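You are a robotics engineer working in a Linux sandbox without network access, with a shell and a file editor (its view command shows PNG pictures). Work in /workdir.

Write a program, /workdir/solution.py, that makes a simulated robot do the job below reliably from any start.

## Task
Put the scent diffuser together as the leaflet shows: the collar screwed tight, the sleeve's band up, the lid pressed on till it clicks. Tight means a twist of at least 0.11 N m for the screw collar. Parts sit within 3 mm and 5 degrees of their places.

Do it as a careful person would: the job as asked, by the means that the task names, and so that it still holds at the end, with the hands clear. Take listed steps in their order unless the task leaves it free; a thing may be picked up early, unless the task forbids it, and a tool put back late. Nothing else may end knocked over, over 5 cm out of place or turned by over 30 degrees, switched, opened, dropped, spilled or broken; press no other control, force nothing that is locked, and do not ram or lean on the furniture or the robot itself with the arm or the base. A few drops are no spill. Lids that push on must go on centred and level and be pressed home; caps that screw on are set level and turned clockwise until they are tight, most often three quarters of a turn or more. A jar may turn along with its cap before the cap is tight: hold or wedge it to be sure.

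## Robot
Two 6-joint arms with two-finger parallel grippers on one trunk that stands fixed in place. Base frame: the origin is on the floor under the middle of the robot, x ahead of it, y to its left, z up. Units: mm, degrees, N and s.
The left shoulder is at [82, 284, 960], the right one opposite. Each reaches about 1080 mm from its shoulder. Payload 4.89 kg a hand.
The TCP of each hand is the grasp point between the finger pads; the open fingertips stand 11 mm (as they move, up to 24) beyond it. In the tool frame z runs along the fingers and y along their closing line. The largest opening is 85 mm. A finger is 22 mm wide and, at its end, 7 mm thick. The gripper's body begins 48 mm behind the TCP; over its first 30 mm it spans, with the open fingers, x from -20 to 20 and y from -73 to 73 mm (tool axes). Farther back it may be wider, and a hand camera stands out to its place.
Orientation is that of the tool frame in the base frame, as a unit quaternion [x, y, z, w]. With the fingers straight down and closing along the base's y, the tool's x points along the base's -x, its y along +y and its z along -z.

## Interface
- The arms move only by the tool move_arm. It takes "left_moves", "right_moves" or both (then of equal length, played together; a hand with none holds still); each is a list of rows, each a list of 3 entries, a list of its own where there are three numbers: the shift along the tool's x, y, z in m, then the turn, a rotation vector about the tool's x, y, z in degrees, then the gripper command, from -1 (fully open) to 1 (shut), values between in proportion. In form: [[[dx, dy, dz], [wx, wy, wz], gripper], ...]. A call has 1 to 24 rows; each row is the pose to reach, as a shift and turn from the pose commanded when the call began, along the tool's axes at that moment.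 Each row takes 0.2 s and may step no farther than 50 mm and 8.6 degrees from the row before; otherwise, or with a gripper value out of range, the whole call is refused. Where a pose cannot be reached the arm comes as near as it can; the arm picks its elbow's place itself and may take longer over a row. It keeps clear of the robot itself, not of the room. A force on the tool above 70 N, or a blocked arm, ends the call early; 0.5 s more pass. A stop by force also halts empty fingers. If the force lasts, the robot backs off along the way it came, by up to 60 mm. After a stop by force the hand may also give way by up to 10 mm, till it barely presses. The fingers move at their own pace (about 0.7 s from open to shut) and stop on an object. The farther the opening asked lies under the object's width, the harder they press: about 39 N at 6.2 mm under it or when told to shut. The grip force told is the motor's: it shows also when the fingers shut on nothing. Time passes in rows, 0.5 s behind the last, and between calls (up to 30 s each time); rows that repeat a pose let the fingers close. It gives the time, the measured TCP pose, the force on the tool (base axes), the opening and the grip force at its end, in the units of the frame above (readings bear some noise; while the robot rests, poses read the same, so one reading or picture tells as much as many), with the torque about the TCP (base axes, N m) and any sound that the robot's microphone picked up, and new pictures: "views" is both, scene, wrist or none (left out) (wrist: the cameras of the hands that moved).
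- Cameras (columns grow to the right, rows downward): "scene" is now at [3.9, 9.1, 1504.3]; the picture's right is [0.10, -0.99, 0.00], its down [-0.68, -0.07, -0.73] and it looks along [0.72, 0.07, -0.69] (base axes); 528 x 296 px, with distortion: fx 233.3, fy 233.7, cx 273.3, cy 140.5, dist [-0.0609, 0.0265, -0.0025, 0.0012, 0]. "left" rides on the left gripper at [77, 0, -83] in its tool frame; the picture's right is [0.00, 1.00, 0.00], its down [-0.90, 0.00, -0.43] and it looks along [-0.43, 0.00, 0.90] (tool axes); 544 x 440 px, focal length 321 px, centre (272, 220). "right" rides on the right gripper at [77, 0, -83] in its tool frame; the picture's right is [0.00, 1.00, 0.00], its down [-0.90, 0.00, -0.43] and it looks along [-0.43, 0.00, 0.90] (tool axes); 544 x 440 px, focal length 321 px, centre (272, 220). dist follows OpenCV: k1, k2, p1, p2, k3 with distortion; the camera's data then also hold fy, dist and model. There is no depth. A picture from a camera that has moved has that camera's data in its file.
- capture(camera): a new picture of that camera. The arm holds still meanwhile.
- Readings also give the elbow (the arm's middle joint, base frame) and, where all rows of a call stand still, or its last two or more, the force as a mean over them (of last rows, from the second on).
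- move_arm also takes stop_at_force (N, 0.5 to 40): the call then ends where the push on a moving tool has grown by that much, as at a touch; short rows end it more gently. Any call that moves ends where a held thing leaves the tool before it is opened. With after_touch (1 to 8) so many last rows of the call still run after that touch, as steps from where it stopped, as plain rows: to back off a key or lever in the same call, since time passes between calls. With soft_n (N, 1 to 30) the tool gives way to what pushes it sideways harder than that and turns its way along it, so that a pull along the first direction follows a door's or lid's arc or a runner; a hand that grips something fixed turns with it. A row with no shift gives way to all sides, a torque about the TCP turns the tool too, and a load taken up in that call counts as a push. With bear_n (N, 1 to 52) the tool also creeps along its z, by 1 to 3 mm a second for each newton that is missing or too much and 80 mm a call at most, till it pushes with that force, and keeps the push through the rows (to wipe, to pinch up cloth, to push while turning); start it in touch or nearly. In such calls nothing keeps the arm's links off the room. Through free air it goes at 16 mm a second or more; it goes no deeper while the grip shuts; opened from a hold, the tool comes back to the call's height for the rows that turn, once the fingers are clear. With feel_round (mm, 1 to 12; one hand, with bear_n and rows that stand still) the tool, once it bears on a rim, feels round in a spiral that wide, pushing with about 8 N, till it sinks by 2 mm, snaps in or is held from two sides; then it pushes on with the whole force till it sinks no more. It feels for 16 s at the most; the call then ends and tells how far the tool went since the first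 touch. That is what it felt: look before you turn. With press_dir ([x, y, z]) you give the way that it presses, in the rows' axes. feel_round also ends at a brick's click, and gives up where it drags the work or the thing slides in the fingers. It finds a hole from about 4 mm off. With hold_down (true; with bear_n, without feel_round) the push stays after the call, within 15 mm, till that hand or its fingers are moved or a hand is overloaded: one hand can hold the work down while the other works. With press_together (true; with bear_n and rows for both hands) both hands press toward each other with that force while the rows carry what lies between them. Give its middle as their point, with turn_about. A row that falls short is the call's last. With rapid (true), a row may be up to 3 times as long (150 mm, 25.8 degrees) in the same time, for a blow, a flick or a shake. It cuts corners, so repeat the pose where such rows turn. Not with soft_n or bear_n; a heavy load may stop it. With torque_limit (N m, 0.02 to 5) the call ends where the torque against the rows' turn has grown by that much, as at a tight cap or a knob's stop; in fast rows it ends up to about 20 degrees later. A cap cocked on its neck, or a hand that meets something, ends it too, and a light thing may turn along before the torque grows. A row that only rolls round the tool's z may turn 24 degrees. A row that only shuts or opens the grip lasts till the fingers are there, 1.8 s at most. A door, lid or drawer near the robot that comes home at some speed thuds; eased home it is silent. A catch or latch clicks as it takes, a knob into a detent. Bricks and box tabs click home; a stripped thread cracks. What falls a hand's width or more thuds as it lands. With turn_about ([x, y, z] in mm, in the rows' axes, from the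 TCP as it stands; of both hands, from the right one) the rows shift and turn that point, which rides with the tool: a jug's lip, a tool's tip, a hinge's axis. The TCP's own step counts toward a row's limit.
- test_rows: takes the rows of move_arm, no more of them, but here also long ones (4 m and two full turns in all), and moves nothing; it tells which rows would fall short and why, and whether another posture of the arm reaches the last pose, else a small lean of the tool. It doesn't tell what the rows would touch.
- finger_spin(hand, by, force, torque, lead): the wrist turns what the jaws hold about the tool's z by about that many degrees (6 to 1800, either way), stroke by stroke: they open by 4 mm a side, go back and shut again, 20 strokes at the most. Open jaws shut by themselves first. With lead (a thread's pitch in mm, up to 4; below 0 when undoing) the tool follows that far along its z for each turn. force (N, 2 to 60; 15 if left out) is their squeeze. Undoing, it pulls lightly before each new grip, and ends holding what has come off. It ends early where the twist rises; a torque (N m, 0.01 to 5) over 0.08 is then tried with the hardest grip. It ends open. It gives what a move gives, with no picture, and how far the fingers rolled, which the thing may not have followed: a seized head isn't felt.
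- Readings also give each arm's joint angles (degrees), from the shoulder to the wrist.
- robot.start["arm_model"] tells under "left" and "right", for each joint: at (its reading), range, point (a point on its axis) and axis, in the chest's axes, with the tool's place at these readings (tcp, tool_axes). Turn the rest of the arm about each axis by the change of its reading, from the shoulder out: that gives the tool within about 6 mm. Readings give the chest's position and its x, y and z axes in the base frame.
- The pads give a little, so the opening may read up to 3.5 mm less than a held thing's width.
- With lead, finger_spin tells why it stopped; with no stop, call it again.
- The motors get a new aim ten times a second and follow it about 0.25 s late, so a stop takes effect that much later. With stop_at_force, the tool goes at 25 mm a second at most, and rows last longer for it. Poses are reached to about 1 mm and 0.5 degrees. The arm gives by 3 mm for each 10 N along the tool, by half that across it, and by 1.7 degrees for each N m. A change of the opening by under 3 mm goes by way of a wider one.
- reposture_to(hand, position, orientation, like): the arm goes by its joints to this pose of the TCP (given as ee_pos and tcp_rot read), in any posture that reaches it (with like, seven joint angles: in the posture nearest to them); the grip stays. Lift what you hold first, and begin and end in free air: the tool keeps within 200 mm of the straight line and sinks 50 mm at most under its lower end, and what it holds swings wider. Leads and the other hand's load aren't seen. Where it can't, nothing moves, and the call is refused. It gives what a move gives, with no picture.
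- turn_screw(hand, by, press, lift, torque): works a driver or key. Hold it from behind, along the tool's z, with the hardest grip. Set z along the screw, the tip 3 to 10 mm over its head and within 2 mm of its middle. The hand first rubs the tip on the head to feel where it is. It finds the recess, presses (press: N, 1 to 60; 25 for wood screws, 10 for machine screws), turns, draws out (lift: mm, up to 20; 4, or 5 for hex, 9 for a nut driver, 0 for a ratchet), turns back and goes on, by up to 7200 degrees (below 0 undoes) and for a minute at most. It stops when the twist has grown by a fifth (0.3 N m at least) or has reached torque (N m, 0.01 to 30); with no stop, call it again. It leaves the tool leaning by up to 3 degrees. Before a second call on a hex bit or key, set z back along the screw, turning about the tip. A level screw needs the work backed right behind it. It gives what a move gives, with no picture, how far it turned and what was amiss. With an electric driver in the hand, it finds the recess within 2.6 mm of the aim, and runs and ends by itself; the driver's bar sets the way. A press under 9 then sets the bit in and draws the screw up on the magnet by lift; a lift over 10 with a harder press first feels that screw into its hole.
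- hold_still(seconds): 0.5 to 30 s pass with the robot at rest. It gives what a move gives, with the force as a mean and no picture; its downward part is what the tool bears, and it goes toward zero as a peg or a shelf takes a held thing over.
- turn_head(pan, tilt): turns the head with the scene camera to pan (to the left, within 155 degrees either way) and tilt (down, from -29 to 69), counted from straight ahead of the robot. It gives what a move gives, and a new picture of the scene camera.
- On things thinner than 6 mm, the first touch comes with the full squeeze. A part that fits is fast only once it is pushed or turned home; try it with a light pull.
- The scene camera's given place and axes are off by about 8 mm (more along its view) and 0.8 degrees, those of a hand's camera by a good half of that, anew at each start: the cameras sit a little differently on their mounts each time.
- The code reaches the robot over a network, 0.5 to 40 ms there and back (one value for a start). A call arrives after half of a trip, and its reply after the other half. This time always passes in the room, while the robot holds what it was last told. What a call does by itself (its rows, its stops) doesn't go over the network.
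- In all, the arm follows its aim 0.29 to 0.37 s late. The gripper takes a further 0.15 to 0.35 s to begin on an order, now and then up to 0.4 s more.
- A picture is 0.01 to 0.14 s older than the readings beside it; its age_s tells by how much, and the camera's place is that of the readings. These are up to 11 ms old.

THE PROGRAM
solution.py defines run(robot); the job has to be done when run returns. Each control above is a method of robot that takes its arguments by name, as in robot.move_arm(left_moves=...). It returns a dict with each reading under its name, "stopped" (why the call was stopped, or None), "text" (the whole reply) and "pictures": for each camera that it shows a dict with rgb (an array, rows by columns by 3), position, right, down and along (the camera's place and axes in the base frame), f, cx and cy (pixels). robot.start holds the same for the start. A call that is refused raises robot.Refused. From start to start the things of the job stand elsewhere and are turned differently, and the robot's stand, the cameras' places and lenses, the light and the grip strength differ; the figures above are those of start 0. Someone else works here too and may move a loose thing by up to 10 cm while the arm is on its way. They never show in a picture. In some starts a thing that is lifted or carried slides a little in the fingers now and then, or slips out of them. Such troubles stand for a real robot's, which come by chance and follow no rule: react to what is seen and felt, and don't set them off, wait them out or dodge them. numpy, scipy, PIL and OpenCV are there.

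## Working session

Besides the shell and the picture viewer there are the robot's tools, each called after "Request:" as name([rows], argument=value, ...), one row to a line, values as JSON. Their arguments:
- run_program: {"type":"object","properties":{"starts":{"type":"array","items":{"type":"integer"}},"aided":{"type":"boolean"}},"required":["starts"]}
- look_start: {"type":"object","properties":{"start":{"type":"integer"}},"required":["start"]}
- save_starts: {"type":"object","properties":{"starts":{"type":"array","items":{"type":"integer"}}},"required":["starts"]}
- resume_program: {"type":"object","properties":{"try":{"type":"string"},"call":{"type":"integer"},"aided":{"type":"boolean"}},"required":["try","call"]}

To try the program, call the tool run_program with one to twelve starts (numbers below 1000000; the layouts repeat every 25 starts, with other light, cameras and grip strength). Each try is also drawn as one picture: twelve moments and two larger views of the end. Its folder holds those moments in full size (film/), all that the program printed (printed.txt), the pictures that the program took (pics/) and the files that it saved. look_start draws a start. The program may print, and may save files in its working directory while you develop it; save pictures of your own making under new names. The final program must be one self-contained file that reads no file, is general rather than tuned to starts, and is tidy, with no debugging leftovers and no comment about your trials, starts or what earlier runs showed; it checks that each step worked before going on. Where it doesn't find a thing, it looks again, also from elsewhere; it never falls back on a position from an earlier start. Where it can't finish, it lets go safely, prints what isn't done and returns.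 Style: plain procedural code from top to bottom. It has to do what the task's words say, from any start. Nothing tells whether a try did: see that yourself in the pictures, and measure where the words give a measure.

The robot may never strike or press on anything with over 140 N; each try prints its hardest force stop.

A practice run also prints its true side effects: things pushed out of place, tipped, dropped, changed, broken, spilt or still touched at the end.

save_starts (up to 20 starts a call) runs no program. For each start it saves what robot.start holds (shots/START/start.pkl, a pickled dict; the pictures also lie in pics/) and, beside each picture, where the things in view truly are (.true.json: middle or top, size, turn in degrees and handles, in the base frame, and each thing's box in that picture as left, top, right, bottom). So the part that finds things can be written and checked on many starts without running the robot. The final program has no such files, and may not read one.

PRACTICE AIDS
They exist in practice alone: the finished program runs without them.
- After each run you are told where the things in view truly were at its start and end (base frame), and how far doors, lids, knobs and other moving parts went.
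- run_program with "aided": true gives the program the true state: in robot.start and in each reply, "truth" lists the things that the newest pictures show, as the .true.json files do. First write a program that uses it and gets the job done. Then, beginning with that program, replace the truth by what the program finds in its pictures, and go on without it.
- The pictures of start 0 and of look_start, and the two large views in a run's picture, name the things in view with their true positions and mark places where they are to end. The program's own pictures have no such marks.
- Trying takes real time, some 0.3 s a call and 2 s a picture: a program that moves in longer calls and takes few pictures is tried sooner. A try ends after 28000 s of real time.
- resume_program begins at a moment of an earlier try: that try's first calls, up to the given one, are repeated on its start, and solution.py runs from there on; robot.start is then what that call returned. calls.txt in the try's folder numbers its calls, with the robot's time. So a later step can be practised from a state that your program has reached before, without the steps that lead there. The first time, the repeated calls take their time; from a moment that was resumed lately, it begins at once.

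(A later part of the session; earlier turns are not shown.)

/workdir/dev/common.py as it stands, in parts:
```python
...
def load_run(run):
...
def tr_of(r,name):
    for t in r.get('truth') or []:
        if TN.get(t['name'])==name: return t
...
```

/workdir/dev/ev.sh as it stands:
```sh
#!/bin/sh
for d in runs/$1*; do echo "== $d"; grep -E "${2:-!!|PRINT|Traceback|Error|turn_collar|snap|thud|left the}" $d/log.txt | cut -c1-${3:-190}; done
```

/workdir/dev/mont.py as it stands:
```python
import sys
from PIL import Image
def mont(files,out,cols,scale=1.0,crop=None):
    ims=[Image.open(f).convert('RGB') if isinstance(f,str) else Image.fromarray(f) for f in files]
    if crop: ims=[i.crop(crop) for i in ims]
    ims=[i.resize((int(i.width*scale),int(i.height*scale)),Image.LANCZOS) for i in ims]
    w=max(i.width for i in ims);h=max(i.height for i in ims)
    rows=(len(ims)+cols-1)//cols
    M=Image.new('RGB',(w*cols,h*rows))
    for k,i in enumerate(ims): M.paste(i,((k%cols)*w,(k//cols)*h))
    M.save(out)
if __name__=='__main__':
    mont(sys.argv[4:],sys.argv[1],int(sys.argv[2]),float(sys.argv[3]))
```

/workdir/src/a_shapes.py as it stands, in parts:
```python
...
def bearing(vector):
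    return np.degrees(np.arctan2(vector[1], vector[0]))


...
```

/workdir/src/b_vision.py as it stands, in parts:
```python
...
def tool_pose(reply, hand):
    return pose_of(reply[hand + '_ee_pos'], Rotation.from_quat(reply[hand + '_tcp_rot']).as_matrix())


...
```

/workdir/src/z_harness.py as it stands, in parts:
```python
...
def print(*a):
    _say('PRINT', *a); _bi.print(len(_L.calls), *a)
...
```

Request:
run_program(starts=[29,40,41,42,43,44,45,46,47,48,49,50], aided=true)

```text
start 29: the program ran to its end; ended at 626 s after 279 calls; force stops 0; side effects: none; picture: runs/023_start29/film.png
truly, at the start (base frame, mm): diffuser base middle [737.0, -72.0, 759.0], turned -81.0 degrees; square flask middle [712.0, 66.0, 773.0], turned 110.0 degrees; mist nozzle middle [974.0, 64.0, 782.0], turned -153.0 degrees; diffuser sleeve middle [865.0, -71.0, 787.0], turned -173.0 degrees; screw collar middle [788.0, 74.0, 747.0], turned -130.0 degrees; diffuser lid middle [864.0, 83.0, 754.0], turned -158.0 degrees; folded teal t-shirt middle [776.0, 252.0, 771.0], turned -89.0 degrees; folded teal t-shirt middle [774.0, 255.0, 750.0], turned -91.0 degrees; face cloth middle [988.0, -462.0, 853.0], its own corners [[863.0, -335.0, 853.0], [859.0, -577.0, 854.0], [1104.0, -584.0, 853.0], [1109.0, -342.0, 854.0]], 100% lying open
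truly, at the end (base frame, mm): diffuser base middle [735.0, -67.0, 759.0], turned -80.0 degrees; diffuser sleeve middle [735.0, -67.0, 817.0], turned -167.0 degrees; diffuser lid middle [735.0, -67.0, 873.0], turned -164.0 degrees
279 The diffuser is put together.

start 40: the program ran to its end; ended at 602 s after 269 calls; force stops 0; side effects: none; picture: runs/023_start40/film.png
truly, at the start (base frame, mm): diffuser base middle [732.0, -49.0, 759.0], turned -166.0 degrees; square flask middle [982.0, -11.0, 773.0], turned 14.0 degrees; diffuser sleeve middle [907.0, -156.0, 787.0], turned 100.0 degrees; screw collar middle [720.0, 113.0, 747.0], turned -2.0 degrees; diffuser lid middle [796.0, 91.0, 754.0], turned 121.0 degrees; face cloth middle [584.0, -459.0, 853.0], its own corners [[586.0, -281.0, 853.0], [411.0, -450.0, 854.0], [580.0, -628.0, 853.0], [755.0, -460.0, 854.0]], 100% lying open; folded teal t-shirt middle [939.0, 195.0, 771.0], turned -134.0 degrees; folded teal t-shirt middle [940.0, 199.0, 750.0], turned -136.0 degrees; drying block middle [861.0, 31.0, 765.0], turned -137.0 degrees; small spray bottle middle [768.0, -598.0, 962.0], turned -135.0 degrees
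truly, at the end (base frame, mm): diffuser base middle [733.0, -50.0, 759.0], turned -166.0 degrees; diffuser sleeve middle [732.0, -50.0, 817.0], turned 116.0 degrees; diffuser lid middle [732.0, -50.0, 873.0], turned 124.0 degrees; face cloth middle [584.0, -459.0, 853.0], its own corners [[586.0, -281.0, 853.0], [411.0, -450.0, 854.0], [580.0, -628.0, 853.0], [755.0, -460.0, 854.0]], 100% lying open; small spray bottle middle [768.0, -598.0, 962.0], turned -135.0 degrees
269 The diffuser is put together.

start 41: the program ran to its end; ended at 577 s after 259 calls; force stops 0; side effects: none; picture: runs/023_start41/film.png
truly, at the start (base frame, mm): diffuser base middle [814.0, -165.0, 759.0], turned -114.0 degrees; square flask middle [752.0, -66.0, 773.0], turned -48.0 degrees; mist nozzle middle [842.0, -30.0, 782.0], turned 148.0 degrees; diffuser sleeve middle [657.0, -177.0, 787.0], turned -54.0 degrees; screw collar middle [568.0, -87.0, 747.0], turned -149.0 degrees; diffuser lid middle [654.0, 60.0, 754.0], turned 165.0 degrees; face cloth middle [549.0, -495.0, 853.0], its own corners [[551.0, -316.0, 853.0], [376.0, -485.0, 854.0], [545.0, -664.0, 853.0], [720.0, -495.0, 854.0]], 100% lying open; small spray bottle trigger middle [754.0, -612.0, 1030.0], turned to -0.0 degrees (shut 0.0, open 20.0); small spray bottle middle [733.0, -634.0, 962.0], turned -135.0 degrees; folded teal t-shirt middle [904.0, 160.0, 771.0], turned -134.0 degrees; drying block middle [842.0, -30.0, 765.0], turned -122.0 degrees; folded teal t-shirt middle [905.0, 163.0, 750.0], turned -136.0 degrees
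truly, at the end (base frame, mm): diffuser base middle [813.0, -163.0, 759.0], turned -113.0 degrees; square flask middle [813.0, -163.0, 783.0], turned -114.0 degrees; mist nozzle middle [813.0, -164.0, 808.0], turned 145.0 degrees; diffuser sleeve middle [812.0, -163.0, 817.0], turned -62.0 degrees; screw collar middle [813.0, -163.0, 814.0], turned -170.0 degrees; diffuser lid middle [812.0, -163.0, 873.0], turned 82.0 degrees; face cloth middle [549.0, -495.0, 853.0], its own corners [[551.0, -316.0, 853.0], [376.0, -485.0, 854.0], [545.0, -664.0, 853.0], [720.0, -495.0, 854.0]], 100% lying open; small spray bottle trigger middle [754.0, -612.0, 1030.0], turned to -0.0 degrees (shut 0.0, open 20.0); small spray bottle middle [733.0, -634.0, 962.0], turned -135.0 degrees
truly, parts that move: small spray bottle trigger turns from 0 (shut) to 20 (open) degrees: -0 at the start, -0 to -0 on the way, -0 at the end
95 Setback: the sleeve is not where it was
259 The diffuser is put together.

start 42: the program ran to its end; ended at 608 s after 289 calls; force stops 0; side effects: none; picture: runs/023_start42/film.png
truly, at the start (base frame, mm): diffuser base middle [755.0, -65.0, 759.0], turned -122.0 degrees; square flask middle [840.0, -131.0, 773.0], turned 127.0 degrees; mist nozzle middle [875.0, 0.0, 782.0], turned 124.0 degrees; diffuser sleeve middle [971.0, -47.0, 787.0], turned -111.0 degrees; screw collar middle [834.0, 72.0, 747.0], turned 137.0 degrees; diffuser lid middle [761.0, 90.0, 754.0], turned 52.0 degrees; face cloth middle [584.0, -459.0, 853.0], its own corners [[586.0, -281.0, 853.0], [411.0, -450.0, 854.0], [580.0, -628.0, 853.0], [755.0, -460.0, 854.0]], 100% lying open
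truly, at the end (base frame, mm): diffuser base middle [752.0, -66.0, 759.0], turned -121.0 degrees; square flask middle [752.0, -66.0, 783.0], turned 148.0 degrees; mist nozzle middle [752.0, -66.0, 808.0], turned 116.0 degrees; diffuser sleeve middle [752.0, -66.0, 817.0], turned -115.0 degrees; screw collar middle [752.0, -66.0, 814.0], turned 123.0 degrees; diffuser lid middle [752.0, -66.0, 873.0], turned 44.0 degrees; face cloth middle [584.0, -459.0, 853.0], its own corners [[586.0, -281.0, 853.0], [411.0, -450.0, 854.0], [580.0, -628.0, 853.0], [755.0, -460.0, 854.0]], 100% lying open; small spray bottle trigger middle [790.0, -577.0, 1030.0], turned to -0.0 degrees (shut 0.0, open 20.0); small spray bottle middle [768.0, -598.0, 962.0], turned -135.0 degrees
truly, parts that move: small spray bottle trigger turns from 0 (shut) to 20 (open) degrees: -0 at the start, -0 to -0 on the way, -0 at the end
289 The diffuser is put together.

start 43: the program ran to its end; ended at 911 s after 433 calls; force stops 0; side effects: none; picture: runs/023_start43/film.png
truly, at the start (base frame, mm): diffuser base middle [851.0, -1.0, 759.0], turned -119.0 degrees; square flask middle [839.0, 136.0, 773.0], turned -31.0 degrees; mist nozzle middle [1012.0, 40.0, 782.0], turned 116.0 degrees; diffuser sleeve middle [717.0, -23.0, 787.0], turned -45.0 degrees; screw collar middle [907.0, -152.0, 747.0], turned 1.0 degrees; diffuser lid middle [804.0, 219.0, 754.0], turned 16.0 degrees; face cloth middle [655.0, -389.0, 853.0], its own corners [[657.0, -210.0, 853.0], [482.0, -379.0, 854.0], [651.0, -557.0, 853.0], [826.0, -389.0, 854.0]], 100% lying open; small spray bottle middle [839.0, -528.0, 962.0], turned -135.0 degrees; folded teal t-shirt middle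 [1010.0, 266.0, 771.0], turned -134.0 degrees
truly, at the end (base frame, mm): diffuser base middle [852.0, -5.0, 759.0], turned -120.0 degrees; diffuser sleeve middle [852.0, -5.0, 817.0], turned -41.0 degrees; diffuser lid middle [852.0, -5.0, 873.0], turned -89.0 degrees; face cloth middle [655.0, -389.0, 853.0], its own corners [[657.0, -210.0, 853.0], [482.0, -379.0, 854.0], [651.0, -557.0, 853.0], [826.0, -389.0, 854.0]], 100% lying open; small spray bottle trigger middle [860.0, -506.0, 1030.0], turned to -0.0 degrees (shut 0.0, open 20.0)
truly, parts that move: small spray bottle trigger turns from 0 (shut) to 20 (open) degrees: -0 at the start, -0 to -0 on the way, -0 at the end
65 Setback: the flask is no longer between the fingers
80 Setback: no hand can take hold of the flask
97 Setback: no hand can take hold of the flask
340 Setback: the sleeve lies the other way round
433 The diffuser is put together.

start 44: the program ran to its end; ended at 1925 s after 861 calls; force stops 0; side effects: diffuser sleeve on the floor; picture: runs/023_start44/film.png
truly, at the start (base frame, mm): diffuser base middle [720.0, -58.0, 759.0], turned -11.0 degrees; square flask middle [862.0, -158.0, 773.0], turned -65.0 degrees; mist nozzle middle [887.0, -60.0, 782.0], turned 153.0 degrees; diffuser sleeve middle [749.0, 134.0, 787.0], turned -12.0 degrees; screw collar middle [650.0, 51.0, 747.0], turned 149.0 degrees; diffuser lid middle [775.0, -223.0, 754.0], turned 91.0 degrees; small spray bottle trigger middle [790.0, -577.0, 1030.0], turned to -0.0 degrees (shut 0.0, open 20.0); face cloth middle [584.0, -459.0, 853.0], its own corners [[586.0, -281.0, 853.0], [411.0, -450.0, 854.0], [580.0, -628.0, 853.0], [755.0, -460.0, 854.0]], 100% lying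 open; small spray bottle middle [768.0, -598.0, 962.0], turned -135.0 degrees
truly, at the end (base frame, mm): diffuser base middle [724.0, -60.0, 759.0], turned -16.0 degrees; square flask middle [724.0, -59.0, 783.0], turned -16.0 degrees; mist nozzle middle [724.0, -60.0, 808.0], turned 151.0 degrees; diffuser sleeve middle [247.0, -554.0, 28.0], turned 64.0 degrees; screw collar middle [724.0, -59.0, 814.0], turned 76.0 degrees; diffuser lid middle [775.0, -223.0, 754.0], turned 91.0 degrees; face cloth middle [584.0, -459.0, 853.0], its own corners [[586.0, -281.0, 853.0], [411.0, -450.0, 854.0], [580.0, -628.0, 853.0], [755.0, -460.0, 854.0]], 100% lying open; small spray bottle trigger middle [790.0, -577.0, 1030.0], turned to -0.0 degrees (shut 0.0, open 20.0); small spray bottle middle [768.0, -598.0, 962.0], turned -135.0 degrees
truly, parts that move: small spray bottle trigger turns from 0 (shut) to 20 (open) degrees: -0 at the start, -0 to -0 on the way, -0 at the end
231 Setback: the sleeve is no longer between the fingers
320 Setback: the sleeve was not found
411 Setback: the sleeve was not found
500 Setback: the sleeve was not found
590 Setback: the sleeve was not found
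678 Setback: the sleeve was not found
768 Setback: the sleeve was not found
858 Setback: the sleeve was not found
861 Not done: set the sleeve on, set the lid on, press the lid home

start 45: the program ran to its end; ended at 573 s after 267 calls; force stops 0; side effects: none; picture: runs/023_start45/film.png
truly, at the start (base frame, mm): diffuser base middle [911.0, -132.0, 759.0], turned -22.0 degrees; square flask middle [807.0, 46.0, 773.0], turned -103.0 degrees; mist nozzle middle [843.0, -24.0, 782.0], turned 99.0 degrees; diffuser sleeve middle [845.0, -249.0, 787.0], turned -13.0 degrees; screw collar middle [880.0, 111.0, 747.0], turned 54.0 degrees; diffuser lid middle [711.0, -41.0, 754.0], turned 81.0 degrees; face cloth middle [690.0, -495.0, 853.0], its own corners [[692.0, -316.0, 853.0], [517.0, -485.0, 854.0], [686.0, -664.0, 853.0], [861.0, -495.0, 854.0]], 100% lying open; drying block middle [843.0, -24.0, 765.0], turned -171.0 degrees
truly, at the end (base frame, mm): diffuser base middle [912.0, -133.0, 759.0], turned -22.0 degrees; mist nozzle middle [911.0, -132.0, 808.0], turned 89.0 degrees; diffuser sleeve middle [911.0, -133.0, 817.0], turned -20.0 degrees; diffuser lid middle [911.0, -133.0, 873.0], turned 1.0 degrees; face cloth middle [690.0, -495.0, 853.0], its own corners [[692.0, -316.0, 853.0], [517.0, -485.0, 854.0], [686.0, -664.0, 853.0], [861.0, -495.0, 854.0]], 100% lying open
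267 The diffuser is put together.

start 46: the program ran to its end; ended at 661 s after 296 calls; force stops 0; side effects: none; picture: runs/023_start46/film.png
truly, at the start (base frame, mm): diffuser base middle [804.0, -32.0, 759.0], turned -98.0 degrees; square flask middle [683.0, -74.0, 773.0], turned 149.0 degrees; diffuser sleeve middle [791.0, -163.0, 787.0], turned 158.0 degrees; screw collar middle [918.0, -100.0, 747.0], turned 84.0 degrees; diffuser lid middle [680.0, -143.0, 754.0], turned -179.0 degrees; folded teal t-shirt middle [776.0, 252.0, 771.0], turned -89.0 degrees; folded teal t-shirt middle [774.0, 255.0, 750.0], turned -91.0 degrees; drying block middle [907.0, 94.0, 765.0], turned -76.0 degrees; face cloth middle [988.0, -462.0, 853.0], its own corners [[863.0, -335.0, 853.0], [859.0, -577.0, 854.0], [1104.0, -584.0, 853.0], [1109.0, -342.0, 854.0]], 100% lying open
truly, at the end (base frame, mm): diffuser base middle [804.0, -30.0, 759.0], turned -98.0 degrees; diffuser sleeve middle [804.0, -30.0, 817.0], turned 145.0 degrees; diffuser lid middle [804.0, -30.0, 873.0], turned -146.0 degrees
115 Setback: the sleeve is not where it was
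296 The diffuser is put together.

start 47: the program ran to its end; ended at 594 s after 282 calls; force stops 0; side effects: none; picture: runs/023_start47/film.png
truly, at the start (base frame, mm): diffuser base middle [783.0, -54.0, 759.0], turned -116.0 degrees; square flask middle [848.0, -143.0, 773.0], turned -144.0 degrees; mist nozzle middle [958.0, -97.0, 782.0], turned 100.0 degrees; diffuser sleeve middle [722.0, 64.0, 787.0], turned 134.0 degrees; screw collar middle [818.0, 55.0, 747.0], turned 173.0 degrees; diffuser lid middle [766.0, -267.0, 754.0], turned -53.0 degrees; face cloth middle [619.0, -495.0, 853.0], its own corners [[622.0, -316.0, 853.0], [447.0, -485.0, 854.0], [616.0, -664.0, 853.0], [790.0, -495.0, 854.0]], 100% lying open; folded teal t-shirt middle [974.0, 160.0, 771.0], turned -134.0 degrees; folded teal t-shirt middle [975.0, 163.0, 750.0], turned -136.0 degrees
truly, at the end (base frame, mm): diffuser base middle [785.0, -55.0, 759.0], turned -116.0 degrees; square flask middle [785.0, -55.0, 783.0], turned -116.0 degrees; diffuser sleeve middle [785.0, -56.0, 817.0], turned 157.0 degrees; screw collar middle [785.0, -55.0, 814.0], turned 136.0 degrees; diffuser lid middle [785.0, -56.0, 873.0], turned -81.0 degrees; face cloth middle [619.0, -495.0, 853.0], its own corners [[622.0, -316.0, 853.0], [447.0, -485.0, 854.0], [616.0, -664.0, 853.0], [790.0, -495.0, 854.0]], 100% lying open; small spray bottle trigger middle [825.0, -612.0, 1030.0], turned to -0.0 degrees (shut 0.0, open 20.0)
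truly, parts that move: small spray bottle trigger turns from 0 (shut) to 20 (open) degrees: -0 at the start, -0 to -0 on the way, -0 at the end
282 The diffuser is put together.

start 48: the program ran to its end; ended at 581 s after 255 calls; force stops 0; side effects: none; picture: runs/023_start48/film.png
truly, at the start (base frame, mm): diffuser base middle [633.0, -218.0, 759.0], turned 129.0 degrees; square flask middle [815.0, -174.0, 773.0], turned 137.0 degrees; mist nozzle middle [878.0, -116.0, 782.0], turned 137.0 degrees; diffuser sleeve middle [784.0, -258.0, 787.0], turned -177.0 degrees; screw collar middle [739.0, -52.0, 747.0], turned 159.0 degrees; diffuser lid middle [581.0, -119.0, 754.0], turned -35.0 degrees; face cloth middle [549.0, -565.0, 853.0], its own corners [[551.0, -387.0, 853.0], [376.0, -556.0, 854.0], [545.0, -734.0, 853.0], [720.0, -566.0, 854.0]], 100% lying open; folded teal t-shirt middle [904.0, 89.0, 771.0], turned -134.0 degrees; small spray bottle trigger middle [754.0, -683.0, 1030.0], turned to -0.0 degrees (shut 0.0, open 20.0); folded teal t-shirt middle [905.0, 93.0, 750.0], turned -136.0 degrees
truly, at the end (base frame, mm): diffuser base middle [633.0, -218.0, 759.0], turned 129.0 degrees; diffuser sleeve middle [633.0, -218.0, 817.0], turned -168.0 degrees; diffuser lid middle [633.0, -218.0, 873.0], turned 22.0 degrees; face cloth middle [549.0, -565.0, 853.0], its own corners [[551.0, -387.0, 853.0], [376.0, -556.0, 854.0], [545.0, -734.0, 853.0], [720.0, -566.0, 854.0]], 100% lying open; small spray bottle middle [733.0, -704.0, 962.0], turned -135.0 degrees
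truly, parts that move: small spray bottle trigger turns from 0 (shut) to 20 (open) degrees: -0 at the start, -0 to -0 on the way, -0 at the end
255 The diffuser is put together.

start 49: the program ran to its end; ended at 621 s after 283 calls; force stops 0; side effects: none; picture: runs/023_start49/film.png
truly, at the start (base frame, mm): diffuser base middle [689.0, -100.0, 759.0], turned -20.0 degrees; square flask middle [681.0, 109.0, 773.0], turned -1.0 degrees; diffuser sleeve middle [755.0, 74.0, 787.0], turned 40.0 degrees; screw collar middle [792.0, -147.0, 747.0], turned -115.0 degrees; diffuser lid middle [590.0, 19.0, 754.0], turned 76.0 degrees; face cloth middle [549.0, -495.0, 853.0], its own corners [[551.0, -316.0, 853.0], [376.0, -485.0, 854.0], [545.0, -664.0, 853.0], [720.0, -495.0, 854.0]], 100% lying open; small spray bottle trigger middle [754.0, -612.0, 1030.0], turned to -0.0 degrees (shut 0.0, open 20.0); small spray bottle middle [733.0, -634.0, 962.0], turned -135.0 degrees; folded teal t-shirt middle [904.0, 160.0, 771.0], turned -134.0 degrees; leaflet middle [1010.0, -271.0, 873.0], turned -134.0 degrees; folded teal t-shirt middle [905.0, 163.0, 750.0], turned -136.0 degrees; drying block middle [915.0, -101.0, 765.0], turned -122.0 degrees
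truly, at the end (base frame, mm): diffuser base middle [689.0, -99.0, 759.0], turned -21.0 degrees; square flask middle [688.0, -99.0, 783.0], turned -21.0 degrees; diffuser sleeve middle [688.0, -100.0, 817.0], turned 37.0 degrees; screw collar middle [688.0, -99.0, 814.0], turned -117.0 degrees; diffuser lid middle [688.0, -100.0, 873.0], turned -10.0 degrees; face cloth middle [549.0, -495.0, 853.0], its own corners [[551.0, -316.0, 853.0], [376.0, -485.0, 854.0], [545.0, -664.0, 853.0], [720.0, -495.0, 854.0]], 100% lying open; small spray bottle middle [733.0, -634.0, 962.0], turned -135.0 degrees
truly, parts that move: small spray bottle trigger turns from 0 (shut) to 20 (open) degrees: -0 at the start, -0 to -0 on the way, -0 at the end
283 The diffuser is put together.

start 50: the program ran to its end; ended at 619 s after 305 calls; force stops 0; side effects: none; picture: runs/023_start50/film.png
truly, at the start (base frame, mm): diffuser base middle [885.0, 2.0, 759.0], turned 48.0 degrees; square flask middle [773.0, 101.0, 773.0], turned 160.0 degrees; diffuser sleeve middle [826.0, -103.0, 787.0], turned -132.0 degrees; screw collar middle [770.0, 181.0, 747.0], turned 95.0 degrees; diffuser lid middle [710.0, -5.0, 754.0], turned -131.0 degrees; face cloth middle [655.0, -389.0, 853.0], its own corners [[657.0, -210.0, 853.0], [482.0, -379.0, 854.0], [651.0, -557.0, 853.0], [826.0, -389.0, 854.0]], 100% lying open
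truly, at the end (base frame, mm): diffuser base middle [884.0, 2.0, 759.0], turned 48.0 degrees; diffuser sleeve middle [884.0, 2.0, 817.0], turned -129.0 degrees; diffuser lid middle [884.0, 2.0, 873.0], turned -98.0 degrees; face cloth middle [655.0, -389.0, 853.0], its own corners [[657.0, -210.0, 853.0], [482.0, -379.0, 854.0], [651.0, -557.0, 853.0], [826.0, -389.0, 854.0]], 100% lying open
228 Setback: the sleeve is not where it was
305 The diffuser is put together.
```

```bash
cd /workdir && sh dev/ev.sh 023 '!!|PRINT|Traceback|Error|snap|pop|thud|left the|gone|stopover|feel_round|turn_collar False' 200 | grep -v "put together"; sed -n '/plan_mounting flask/,$p' runs/023_start43/log.txt | head -42 | cut -c1-220
```

```text
== runs/023_start29
 71   191 !! TRUTH base moved [-2.  5.  0.] to [735.0, -67.0, 759.0] tilt 0 -> 0 down 
 71   191    call left [736.0, -67.3, 803.4] F [-2.3, 4.1, 6.8] T [0.25, 0.13, -0.05] gap 31.8   {'bear_n': 7, 'feel_round': 3}
271   608    call left [735.1, -67.0, 887.4] F [-1.7, -2.1, 11.1] T [-0.12, 0.15, 0.04] gap 55.3 snap  {'bear_n': 12}
== runs/023_start40
260   584    call left [731.8, -49.8, 887.9] F [-2.7, 0.1, 11.0] T [0.14, 0.03, -0.04] gap 54.5 snap  {'bear_n': 12}
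== runs/023_start41
 27    85 !! TRUTH sleeve moved [ 32. -42.   0.] to [689.0, -219.0, 787.0] tilt 0 -> 0 down 
 63   167    call right [813.8, -164.9, 803.0] F [-0.4, -0.1, 0.3] T [-0.06, -0.01, 0.01] gap 31.9  it sank and bears again, or is h {'bear_n': 7, 'feel_round': 3}
 95   231 gone sleeve [-33.2  41.7   0.7] lean 0.0/0 2 
 95   231 PRINT Setback: the sleeve is not where it was
107   253 gone sleeve [-33.2  41.7   0.7] lean 0.0/0 5 
225   509    call right [812.7, -162.8, 840.0] F [-0.8, -0.1, 0.7] T [0.04, 0.0, -0.02] gap 56.0  it sank and bears again, or is h {'bear_n': 7, 'feel_round': 3}
251   561    call right [813.1, -162.9, 886.6] F [0.9, -0.6, 10.4] T [-0.16, 0.04, 0.0] gap 55.0 snap  {'bear_n': 12}
== runs/023_start42
 62   158 !! TRUTH flask slid [-0.3  0.7  4.2] to [755.0, -65.0, 831.0] tilt 0 -> 1 down [ 0.   -0.01  1.  ]
 73   190 !! TRUTH base moved [-4. -1.  0.] to [751.0, -66.0, 759.0] tilt 0 -> 0 down 
 73   190    call right [749.6, -66.3, 808.4] F [3.4, -0.3, 8.2] T [-0.1, -0.05, 0.1] gap 31.5   {'bear_n': 7, 'feel_round': 3}
280   590    call right [751.1, -66.5, 887.3] F [-3.0, -1.2, 10.4] T [0.19, 0.13, -0.16] gap 55.2 snap  {'bear_n': 12}
== runs/023_start43
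 65   158    call left [838.2, 135.4, 857.6] F [1.3, -1.1, 1.0] T [-0.01, -0.02, 0.0] gap 0.3  the held thing left the tool; th 
 65   158 PRINT Setback: the flask is no longer between the fingers
 80   182 PRINT Setback: no hand can take hold of the flask
 97   220 PRINT Setback: no hand can take hold of the flask
124   284 plan_stopover flask namespace(cost=np.float64(52.74069287751247), hand='right', heading=np.float64(61.24270289707731), tilt=-5) [778.54 109.34 755.45] [-1.  0.  0.] (1s)
187   407 !! TRUTH base moved [ 1. -3.  0.] to [852.0, -4.0, 759.0] tilt 0 -> 0 down 
187   407    call right [847.2, -10.5, 807.5] F [0.7, -0.2, 0.8] T [0.01, 0.01, 0.01] gap 32.1  it sank and bears again, or is h {'bear_n': 7, 'feel_round': 3}
334   708 plan_stopover sleeve namespace(cost=np.float64(124.73740466734645), hand='right', heading=np.float64(114.6679812317411), tilt=-65) [733.29  20.21 767.45] [-0.5   0.87  0.  ] (10s)
340   729 PRINT Setback: the sleeve lies the other way round
379   805 !! TRUTH sleeve slid [-0.3  0.3  2.7] to [853.0, -6.0, 830.0] tilt 0 -> 0 down [ 0.09 -0.    1.  ]
425   893    call left [850.5, -3.9, 887.8] F [1.6, -0.7, 11.9] T [0.21, -0.13, -0.04] gap 55.2 snap  {'bear_n': 12}
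== runs/023_start44
201   451 !! TRUTH base moved [ 0. -4.  9.] to [720.0, -62.0, 768.0] tilt 0 -> 10 down 
201   451 !! TRUTH flask moved [ -1. -11.   9.] to [719.0, -68.0, 792.0] tilt 0 -> 15 down 
201   451 !! TRUTH sleeve slid [-3.8  0.4 -1.1] to [723.0, -50.0, 882.0] tilt 1 -> 5 down [ 0.01 -0.02  1.  ]
202   453 !! TRUTH base moved [ 2.  2. -5.] to [722.0, -60.0, 763.0] tilt 10 -> 5 down 
202   453 !! TRUTH flask moved [ 3.  4. -4.] to [722.0, -64.0, 788.0] tilt 15 -> 11 down 
202   453 !! TRUTH sleeve slid [-4.3  4.1 -2.7] to [724.0, -47.0, 880.0] tilt 5 -> 11 down [-0.   -0.01  1.  ]
204   455 !! TRUTH nozzle moved [  1. -12.   5.] to [721.0, -69.0, 813.0] tilt 0 -> 11 down 
205   457 !! TRUTH base moved [ 2. -1.  2.] to [724.0, -61.0, 765.0] tilt 5 -> 7 down 
205   457 !! TRUTH flask moved [ 1. -2.  2.] to [723.0, -66.0, 790.0] tilt 11 -> 11 down 
206   458 !! TRUTH base moved [ 1.  1. -6.] to [725.0, -60.0, 759.0] tilt 7 -> 0 down 
206   458 !! TRUTH flask moved [ 2.  7. -7.] to [725.0, -59.0, 783.0] tilt 11 -> 0 down 
206   458 !! TRUTH nozzle moved [ 3.  9. -5.] to [724.0, -60.0, 808.0] tilt 11 -> 0 down 
209   463 !! TRUTH sleeve slid [ 0.1 -2.7  1.6] to [675.0, -39.0, 935.0] tilt 11 -> 10 down [0. 0. 1.]
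225   498 !! TRUTH sleeve slid [ 6.1 -0.6  0.2] to [729.0, -58.0, 851.0] tilt 10 -> 3 down [0.02 0.01 1.  ]
225   498    call right [725.6, -61.6, 912.8] F [0.5, -0.3, 0.0] T [-0.01, 0.05, -0.01] gap 55.9  it sank and bears again, or is h {'bear_n': 7, 'feel_round': 3}
231   508 !! TRUTH sleeve slid [109.7 -16.8 167.6] to [579.0, -100.0, 768.0] tilt 3 -> 90 down [0. 0. 1.]
231   508    call right [680.3, -65.6, 997.6] F [1.3, -1.3, 0.4] T [-0.02, 0.0, -0.03] gap 11.8  the held thing left the tool; th 
231   508 PRINT Setback: the sleeve is no longer between the fingers
232   510    call right [680.3, -65.4, 997.7] F [1.0, -1.5, 0.4] T [0.03, 0.02, 0.0] gap 26.1 thud  
233   512 !! TRUTH sleeve moved [-120. -246.    0.] to [247.0, -554.0, 28.0] tilt 90 -> 90 down 
320   706 PRINT Setback: the sleeve was not found
411   910 PRINT Setback: the sleeve was not found
500  1110 PRINT Setback: the sleeve was not found
590  1310 PRINT Setback: the sleeve was not found
678  1510 PRINT Setback: the sleeve was not found
768  1712 PRINT Setback: the sleeve was not found
858  1913 PRINT Setback: the sleeve was not found
861  1924 PRINT Not done: set the sleeve on, set the lid on, press the lid home
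== runs/023_start45
258   554    call right [909.2, -133.3, 886.9] F [-3.8, -1.6, 18.6] T [0.04, 0.06, 0.01] gap 54.6 snap  {'bear_n': 17}
== runs/023_start46
 33   100 !! TRUTH sleeve moved [72.  4.  0.] to [863.0, -159.0, 787.0] tilt 0 -> 0 down 
 73   175    call left [802.2, -30.3, 804.9] F [0.4, 0.0, 0.2] T [-0.04, 0.03, 0.02] gap 31.9  it sank and bears again, or is h {'bear_n': 7, 'feel_round': 3}
110   242 plan_stopover collar namespace(cost=np.float64(206.32329092948027), hand='right', heading=np.float64(449.99999857614705), tilt=40) [694.64  73.54 753.8 ] [ 0.5  -0.87  0.  ] (20s)
115   277 gone sleeve [-73.   -3.4   1. ] lean 0.0/0 2 
115   277 PRINT Setback: the sleeve is not where it was
130   302 gone sleeve [-73.   -3.4   1. ] lean 0.0/0 5 
288   643    call left [803.2, -29.2, 887.8] F [-2.8, -1.3, 11.1] T [0.0, 0.14, -0.03] gap 55.0 snap  {'bear_n': 12}
== runs/023_start47
 78   188    call right [784.3, -54.3, 803.8] F [0.5, 0.6, 0.1] T [-0.02, -0.03, -0.04] gap 32.0  it sank and bears again, or is h {'bear_n': 7, 'feel_round': 3}
228   495 !! TRUTH base moved [ 7. -6. 13.] to [790.0, -60.0, 772.0] tilt 0 -> 16 down 
228   495 !! TRUTH flask moved [ 11. -13.  13.] to [795.0, -67.0, 796.0] tilt 0 -> 21 down 
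228   495 !! TRUTH nozzle moved [ 17. -19.  12.] to [801.0, -74.0, 820.0] tilt 0 -> 21 down 
230   498 !! TRUTH base moved [ -5.   5. -13.] to [785.0, -55.0, 759.0] tilt 16 -> 0 down 
230   498 !! TRUTH flask moved [-10.  12. -13.] to [785.0, -55.0, 783.0] tilt 21 -> 0 down 
230   498 !! TRUTH nozzle moved [-16.  18. -12.] to [785.0, -56.0, 808.0] tilt 21 -> 0 down 
259   556 !! TRUTH lid slid [-0.2  0.3  2.5] to [784.0, -55.0, 897.0] tilt 0 -> 0 down [ 0.   -0.01  1.  ]
273   575    call right [785.2, -55.7, 892.9] F [-2.7, -1.2, 13.2] T [-0.09, 0.0, -0.01] gap 54.3 snap  {'bear_n': 12}
== runs/023_start48
247   562    call left [633.1, -219.2, 888.6] F [1.9, 3.1, 11.0] T [0.1, 0.07, -0.04] gap 54.8 snap  {'bear_n': 12}
== runs/023_start49
246   548    call right [690.1, -97.7, 843.0] F [-0.4, -0.3, 0.9] T [0.02, -0.05, 0.0] gap 56.4  it sank and bears again, or is h {'bear_n': 7, 'feel_round': 3}
275   604    call right [688.8, -99.3, 887.6] F [1.5, -1.2, 10.8] T [-0.15, -0.05, -0.02] gap 55.3 snap  {'bear_n': 12}
== runs/023_start50
 35   102 !! TRUTH sleeve moved [-33.  41.   0.] to [793.0, -62.0, 787.0] tilt 0 -> 0 down 
130   277 !! TRUTH nozzle moved [-1.  2.  2.] to [884.0, 4.0, 810.0] tilt 0 -> 0 down 
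160   335 !! TRUTH nozzle moved [ 1. -2. -2.] to [885.0, 2.0, 808.0] tilt 0 -> 0 down 
195   404 !! TRUTH nozzle moved [-2.  2.  0.] to [883.0, 4.0, 808.0] tilt 0 -> 1 down 
228   468 PRINT Setback: the sleeve is not where it was
296   601    call left [882.7, 3.4, 889.0] F [-1.1, -2.0, 11.7] T [0.18, -0.13, -0.01] gap 55.0 snap  {'bear_n': 12}
 47   124 plan_mounting flask ('left', 27, -31, 0) 
 51   133 measure base [-0.4 -0.  -0.2] lean 0.0/0 yaw 0.1 0.72 
 55   141 measure flask [ 0.1  0.  -0.8] lean 0.0/0 yaw 0.5 0.83 
 57   144 measure flask [ 0.1 -0.  -0.8] lean 0.0/0 yaw 0.5 0.83 
 64   155 pick_up flask [ 0.7 -0.7 -0.8] lean 0.0/0 yaw 0.7 gap 31.9 
 65   158    call left [838.2, 135.4, 857.6] F [1.3, -1.1, 1.0] T [-0.01, -0.02, 0.0] gap 0.3  the held thing left the tool; th 
 65   158 PRINT Setback: the flask is no longer between the fingers
 80   182 search flask [641.1 -30.9  16.2] lean 0.0/90 yaw -6.2 0.53 (6s)
 80   182 plan_mounting flask None 
 80   182 PRINT Setback: no hand can take hold of the flask
 97   220 search flask [605.  -60.   16.7] lean 0.0/90 yaw -9.2 0.53 (6s)
 97   220 plan_mounting flask None 
 97   220 PRINT Setback: no hand can take hold of the flask
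112   254 search flask None False (5s)
124   284 search flask [ 0.2 -1.7  0.1] lean 89.6/90 yaw -43.2 0.75 (6s)
124   284 plan_mounting flask None 
124   284 plan_stopover flask namespace(cost=np.float64(52.74069287751247), hand='right', heading=np.float64(61.24270289707731), tilt=-5) [778.54 109.34 755.45] [-1.  0.  0.] (1s)
129   301 measure flask [ 0.4 -1.4  0.4] lean 89.7/90 yaw -32.9 0.78 
131   304 measure flask [ 0.6 -1.3  0.1] lean 89.7/90 yaw -25.1 0.79 
138   315 pick_up flask [-0.8 -0.6  0.1] lean 89.7/90 yaw -5.4 gap 32.2 
142   322 follow_slide flask True [ 2.4 -0.2 -1.5] lean 89.8/90 yaw 31.8 0.57 
146   328    call right [732.6, 109.2, 772.0] F [0.4, 0.2, 0.2] T [0.0, -0.01, -0.02] gap 32.2  the force on the tool changed by 
148   332 set_down done 
148   332 plan_mounting flask ('right', 192, 180, -65) 
153   340 measure base [ 0.2 -1.3 -0.9] lean 0.0/0 yaw 0.1 0.75 
158   350 measure flask [ 0.4 -1.2 -0.4] lean 89.2/90 yaw 42.1 0.77 
164   364 measure flask [ 0.4 -1.1 -0.6] lean 89.2/90 yaw 32.8 0.79 
171   375 pick_up flask [ 0.4 -0.1 -0.6] lean 89.2/90 yaw -8.3 gap 32.1 
175   385 follow_slide flask False [-0.4  0.1 -0.7] lean 0.2/1 yaw -0.2 0.60 
175   385 measure base [ 0.4 -1.  -0.9] lean 0.0/0 yaw 0.3 0.69 
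180   392 follow_slide flask False [-0.2  0.5 -0.1] lean 0.5/1 yaw 0.3 0.67 
185   398    call right [847.7, -9.5, 826.9] F [-1.0, 0.4, 0.2] T [0.0, 0.0, 0.0] gap 32.1  the force on the tool changed by 
186   400    call right [847.3, -9.1, 826.8] F [0.1, 0.1, 5.8] T [-0.04, 0.09, -0.01] gap 32.1   {'bear_n': 7}
187   407 !! TRUTH base moved [ 1. -3.  0.] to [852.0, -4.0, 759.0] tilt 0 -> 0 down 
187   407    call right [847.2, -10.5, 807.5] F [0.7, -0.2, 0.8] T [0.01, 0.01, 0.01] gap 32.1  it sank and bears again, or is h {'bear_n': 7, 'feel_round': 3}
187   407 insert flask off seat [ 1.28 -0.69  0.59] 
193   418 measure base [ 0.1 -1.5 -0.9] lean 0.0/0 yaw 7.7 0.70 
193   418 check_seat flask off [0.25 0.07 0.77] truth [ 0.3 -1.4  0.2] lean 0.3/0 yaw 3.6 
193   418 plan_mounting nozzle ('left', 104, 330, 30) 
200   436 measure base [-0.6 -0.  -0.2] lean 0.0/0 yaw -2.1 0.69 
204   444 measure nozzle [ 0.2 -0.4  0.2] lean 0.0/0 0.72 
206   448 measure nozzle [ 0.2 -0.5  0.3] lean 0.0/0 0.75 
```

```bash
cd /workdir && cat > dev/tr.py <<'E'
exec(open('dev/common.py').read())
R=load_run(sys.argv[1]);a,b=int(sys.argv[2]),int(sys.argv[3]);names=sys.argv[4:]
for i,(n,k,r,st) in enumerate(R.calls,1):
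    if a<=i<=b and n=='move_arm':
        h='left' if 'left_moves' in k else 'right';T=tool_pose(r,h)
        print(i,h[0],len(k[h+'_moves']),r[h+'_ee_pos'],'hd %.0f tl %.0f'%(bearing(-T[:,0]),np.degrees(np.arcsin(T[2,0]))*-1),'F',r[h+'_force'],'g',r[h+'_finger_gap'],st and st['held'] or '',' '.join('%s%s/%s'%(m[:2],[int(x) for x in t['centre']],t['tilt']) for m in names for t in [tr_of(r,m)] if t),'PIC' if 'views' in k else '',k.get('bear_n',''),'S' if r['stopped'] else '',r.get('heard') or '')
E
awk '$1>=186 && $1<=232' runs/023_start44/log.txt | grep -v TRUTH | cut -c1-170; python3 dev/tr.py 023_start44 196 231 base sleeve; awk '$1>=215 && $1<=236' runs/023_start47/log.txt | grep -v TRUTH| cut -c1-170;  python3 dev/tr.py 023_start47 222 232 base sleeve
```

```text
188   424 measure base [-2.5  0.3 -1.4] lean 0.0/0 yaw 0.3 0.77 
188   424 check_seat collar off [ 0.62 -0.05 -0.47] truth [-0.9  0.2 -1.1] lean 0.3/0 
188   424 plan_mounting sleeve ('right', 27, 30, 0) 
192   432 measure sleeve [-1.9  0.6 -0.7] lean 0.0/0 0.88 
194   436 measure sleeve [-1.8  0.6 -0.7] lean 0.0/0 0.88 
199   445 pick_up sleeve [-0.9 -0.3 -0.7] lean 0.0/0 gap 55.9 
204   455 follow_slide sleeve True [-13.8  -9.8   7.4] lean 0.4/12 0.45 
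208   461 follow_slide sleeve False [-13.7  -9.2   7.3] lean 0.3/11 0.42 
208   461 measure base [-2.5  0.6 -1.4] lean 0.0/0 yaw 1.3 0.82 
212   469 measure base [-0.3  1.5 -1.4] lean 0.0/0 yaw -30.7 0.69 
214   472 follow_slide sleeve True [-8.6 -7.1  4.2] lean 0.2/10 0.53 
217   475 follow_slide sleeve False [-8.8 -6.9  4.2] lean 0.2/10 0.53 
217   475 measure base [-2.4  0.8 -1.4] lean 0.0/0 yaw -32.0 0.77 
222   482    call right [726.1, -58.9, 935.2] F [0.3, 0.3, 0.1] T [0.03, -0.02, 0.0] gap 55.9  the force on the tool changed by 
223   483 follow_slide sleeve False [-7.4 -6.6  4.5] lean 0.3/8 0.52 
224   485    call right [726.5, -58.7, 934.9] F [-0.4, -1.5, 5.7] T [-0.09, 0.07, 0.02] gap 55.9   {'bear_n': 7}
225   498    call right [725.6, -61.6, 912.8] F [0.5, -0.3, 0.0] T [-0.01, 0.05, -0.01] gap 55.9  it sank and bears again, or is h {'bear_n': 7, 'feel_round': 3}
228   502 follow_slide sleeve False [-3.5 -3.3  5.3] lean 0.2/2 0.51 
228   502 measure base [-1.6  0.7 -1.4] lean 0.0/0 yaw -32.2 0.77 
231   508    call right [680.3, -65.6, 997.6] F [1.3, -1.3, 0.4] T [-0.02, 0.0, -0.03] gap 11.8  the held thing left the tool; th 
231   508 PRINT Setback: the sleeve is no longer between the fingers
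232   510    call right [680.3, -65.4, 997.7] F [1.0, -1.5, 0.4] T [0.03, 0.02, 0.0] gap 26.1 thud  
196 r 3 [748.0, 134.8, 811.0] hd 30 tl -0 F [0.8, -1.1, -0.3] g 76.3  ba[720, -57, 759]/0 sl[749, 134, 787]/0    
197 r 2 [746.6, 134.4, 811.1] hd 30 tl 0 F [0.5, 0.5, 0.6] g 76.3  ba[720, -57, 759]/0 sl[749, 134, 787]/0    
198 r 2 [746.9, 134.4, 810.9] hd 30 tl 0 F [0.0, 0.7, -0.6] g 76.3  ba[720, -57, 759]/0 sl[749, 134, 787]/0    
199 r 2 [747.0, 134.6, 811.5] hd 30 tl 0 F [0.6, -0.3, -0.6] g 55.9  ba[720, -57, 759]/0 sl[748, 135, 787]/0    
200 r 11 [747.1, 134.7, 937.9] hd 30 tl 0 F [1.0, -0.5, -0.9] g 55.6 sleeve ba[720, -57, 759]/0 sl[748, 136, 874]/1    
201 r 14 [718.0, -54.0, 944.7] hd 19 tl 1 F [-0.5, 7.2, 9.5] g 55.6 sleeve ba[720, -62, 768]/10 sl[723, -50, 882]/5    
202 r 5 [717.0, -55.5, 940.1] hd 19 tl -0 F [-0.2, 10.5, 13.1] g 55.9 sleeve ba[722, -60, 763]/5 sl[724, -47, 880]/11    
203 r 2 [716.9, -56.1, 940.0] hd 19 tl -0 F [0.4, 9.3, 12.2] g 55.9 sleeve ba[723, -60, 763]/5 sl[724, -48, 880]/11    
204 r 1 [717.1, -56.1, 939.9] hd 19 tl -0 F [-0.3, 9.8, 13.1] g 55.9 sleeve ba[724, -60, 763]/5 sl[725, -48, 880]/12 PIC   
205 r 6 [717.3, -58.8, 957.9] hd 19 tl -0 F [1.0, 2.5, -1.0] g 55.9 sleeve ba[724, -61, 765]/7 sl[725, -52, 898]/11    
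206 r 5 [716.6, -56.6, 966.4] hd 19 tl -0 F [0.7, 0.3, -1.5] g 55.9 sleeve ba[725, -60, 759]/0 sl[724, -49, 906]/11    
207 r 5 [723.2, -54.2, 965.7] hd 19 tl -0 F [0.2, 0.4, -1.1] g 55.9 sleeve ba[725, -60, 759]/0 sl[731, -47, 906]/11    
208 r 1 [723.2, -54.1, 965.7] hd 19 tl -0 F [0.5, 1.2, -0.9] g 55.9 sleeve ba[725, -60, 759]/0 sl[731, -47, 906]/11 PIC   
209 r 9 [665.2, -37.7, 996.7] hd -21 tl 0 F [0.2, -0.5, -0.9] g 55.9 sleeve ba[725, -60, 759]/0 sl[675, -39, 935]/10    
210 r 1 [665.4, -37.9, 996.7] hd -21 tl 0 F [0.7, -0.3, -1.0] g 55.9 sleeve ba[725, -60, 759]/0 sl[676, -39, 935]/10 PIC   
211 r 15 [688.5, -104.8, 997.2] hd 59 tl 0 F [0.6, 0.3, -1.7] g 55.9 sleeve ba[725, -60, 759]/0 sl[692, -95, 935]/10    
212 r 1 [688.4, -104.5, 997.2] hd 59 tl 0 F [-0.2, 0.0, -1.2] g 55.9 sleeve ba[725, -60, 759]/0 sl[692, -94, 935]/10 PIC   
213 r 8 [730.1, -55.5, 965.6] hd 28 tl -0 F [-0.4, -0.8, -0.2] g 55.9 sleeve ba[725, -60, 759]/0 sl[738, -49, 904]/10    
214 r 1 [730.0, -55.5, 965.8] hd 28 tl -0 F [-0.4, -0.3, -0.9] g 55.9 sleeve ba[725, -60, 759]/0 sl[738, -49, 904]/10 PIC   
215 r 2 [729.9, -55.7, 971.4] hd 28 tl -0 F [0.2, 0.5, -0.3] g 55.9 sleeve ba[725, -60, 759]/0 sl[738, -49, 909]/10    
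216 r 2 [724.8, -57.9, 970.7] hd 28 tl 0 F [-0.3, -0.1, -1.0] g 55.9 sleeve ba[725, -60, 759]/0 sl[733, -51, 909]/10    
217 r 1 [724.9, -57.8, 970.8] hd 28 tl 0 F [-0.2, -0.6, -1.1] g 55.9 sleeve ba[725, -60, 759]/0 sl[733, -51, 909]/10 PIC   
218 r 2 [725.0, -57.8, 970.6] hd 28 tl -0 F [0.0, 0.4, -1.2] g 55.9 sleeve ba[725, -60, 759]/0 sl[733, -51, 909]/10    
219 r 2 [726.2, -57.4, 971.2] hd 28 tl -0 F [-0.2, -0.8, -1.1] g 55.9 sleeve ba[725, -60, 759]/0 sl[734, -51, 909]/10    
220 r 2 [725.0, -58.8, 970.9] hd 28 tl 0 F [1.5, 0.8, -0.6] g 55.9 sleeve ba[725, -60, 759]/0 sl[733, -52, 909]/10    
221 r 2 [725.0, -58.8, 970.9] hd 28 tl 0 F [0.0, -0.2, -0.3] g 55.9 sleeve ba[725, -60, 759]/0 sl[733, -52, 909]/10    
222 r 24 [726.1, -58.9, 935.2] hd 28 tl 0 F [0.3, 0.3, 0.1] g 55.9 sleeve ba[725, -60, 759]/0 sl[733, -53, 873]/8   S 
223 r 1 [726.1, -58.9, 935.1] hd 28 tl -0 F [1.5, 0.3, -0.6] g 55.9 sleeve ba[725, -60, 759]/0 sl[733, -53, 873]/8 PIC   
224 r 6 [726.5, -58.7, 934.9] hd 28 tl -0 F [-0.4, -1.5, 5.7] g 55.9 sleeve ba[725, -60, 759]/0 sl[733, -53, 873]/8  7  
225 r 6 [725.6, -61.6, 912.8] hd 30 tl 1 F [0.5, -0.3, 0.0] g 55.9 sleeve ba[724, -60, 759]/0 sl[729, -58, 851]/3  7 S 
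226 r 7 [726.1, -61.7, 971.6] hd 30 tl 1 F [0.7, -0.3, -1.6] g 55.9 sleeve ba[724, -60, 759]/0 sl[730, -58, 909]/3    
227 r 2 [725.1, -57.6, 971.3] hd 28 tl -0 F [-0.4, -0.4, -0.4] g 55.9 sleeve ba[724, -60, 759]/0 sl[728, -54, 909]/2    
228 r 1 [725.1, -57.7, 970.9] hd 28 tl -0 F [-0.3, 0.3, -1.0] g 55.9 sleeve ba[724, -60, 759]/0 sl[728, -55, 908]/2 PIC   
229 r 8 [695.6, -107.1, 996.8] hd 59 tl 0 F [0.7, 0.1, -1.5] g 55.9 sleeve ba[724, -60, 759]/0 sl[696, -103, 934]/3    
230 r 1 [695.5, -107.1, 996.1] hd 59 tl 0 F [0.3, 0.2, -1.5] g 55.9 sleeve ba[724, -60, 759]/0 sl[696, -103, 934]/3 PIC   
231 r 15 [680.3, -65.6, 997.6] hd 10 tl 0 F [1.3, -1.3, 0.4] g 11.8 sleeve ba[724, -60, 759]/0 sl[579, -100, 768]/90   S 
218   474 measure sleeve [ 0.4 -0.6 -0.4] lean 0.0/0 0.86 
220   478 measure sleeve [ 0.4 -0.5 -0.4] lean 0.0/0 0.87 
225   488 pick_up sleeve [ 0.4 -0.3 -1.4] lean 0.1/0 gap 56.0 
229   496 follow_slide sleeve True [ 0.8  0.1 -0.2] lean 0.3/1 0.76 
231   499 follow_slide sleeve False [0.8 0.  0.5] lean 0.1/1 0.72 
231   499 measure base [ 0.3 -1.2 -0.9] lean 0.0/0 yaw 0.0 0.81 
236   509 follow_slide sleeve False [0.7 0.3 0.1] lean 0.1/1 0.74 
222 r 3 [722.1, 62.3, 811.2] hd -3 tl -0 F [-1.5, -0.2, 0.8] g 76.0  ba[785, -55, 759]/0 sl[722, 64, 787]/0    
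223 r 2 [722.3, 62.9, 811.6] hd -4 tl -0 F [-0.2, -0.2, 0.4] g 76.0  ba[785, -55, 759]/0 sl[722, 64, 787]/0    
224 r 2 [722.1, 63.7, 811.0] hd -4 tl -0 F [-0.2, 0.3, -1.3] g 76.0  ba[785, -55, 759]/0 sl[722, 64, 787]/0    
225 r 2 [722.1, 63.7, 811.3] hd -3 tl -0 F [0.0, -0.1, -0.5] g 56.0  ba[785, -55, 759]/0 sl[722, 64, 788]/0    
226 r 11 [720.8, 65.7, 937.7] hd -3 tl -0 F [-0.2, -1.4, -1.2] g 55.6 sleeve ba[785, -55, 759]/0 sl[720, 66, 887]/1    
227 r 2 [723.3, 62.7, 938.5] hd -3 tl -0 F [0.5, 0.0, -1.7] g 55.6 sleeve ba[785, -55, 759]/0 sl[722, 63, 887]/1    
228 r 11 [784.6, -55.8, 939.3] hd 17 tl -0 F [-1.6, 1.9, 0.6] g 55.6 sleeve ba[790, -60, 772]/16 sl[783, -56, 889]/1    
229 r 1 [784.5, -55.9, 939.0] hd 17 tl -0 F [-2.3, 2.0, 0.9] g 55.6 sleeve ba[790, -60, 772]/16 sl[783, -56, 888]/1 PIC   
230 r 6 [785.5, -54.6, 965.8] hd 17 tl -0 F [-0.9, 0.7, -0.8] g 55.6 sleeve ba[785, -55, 759]/0 sl[784, -55, 915]/1    
231 r 1 [785.4, -54.7, 965.7] hd 17 tl -0 F [0.8, 0.2, -0.8] g 55.6 sleeve ba[785, -55, 759]/0 sl[784, -55, 914]/1 PIC   
232 r 2 [785.3, -55.8, 966.2] hd 17 tl -0 F [0.7, -0.2, -0.9] g 55.6 sleeve ba[785, -55, 759]/0 sl[784, -56, 915]/1    
```

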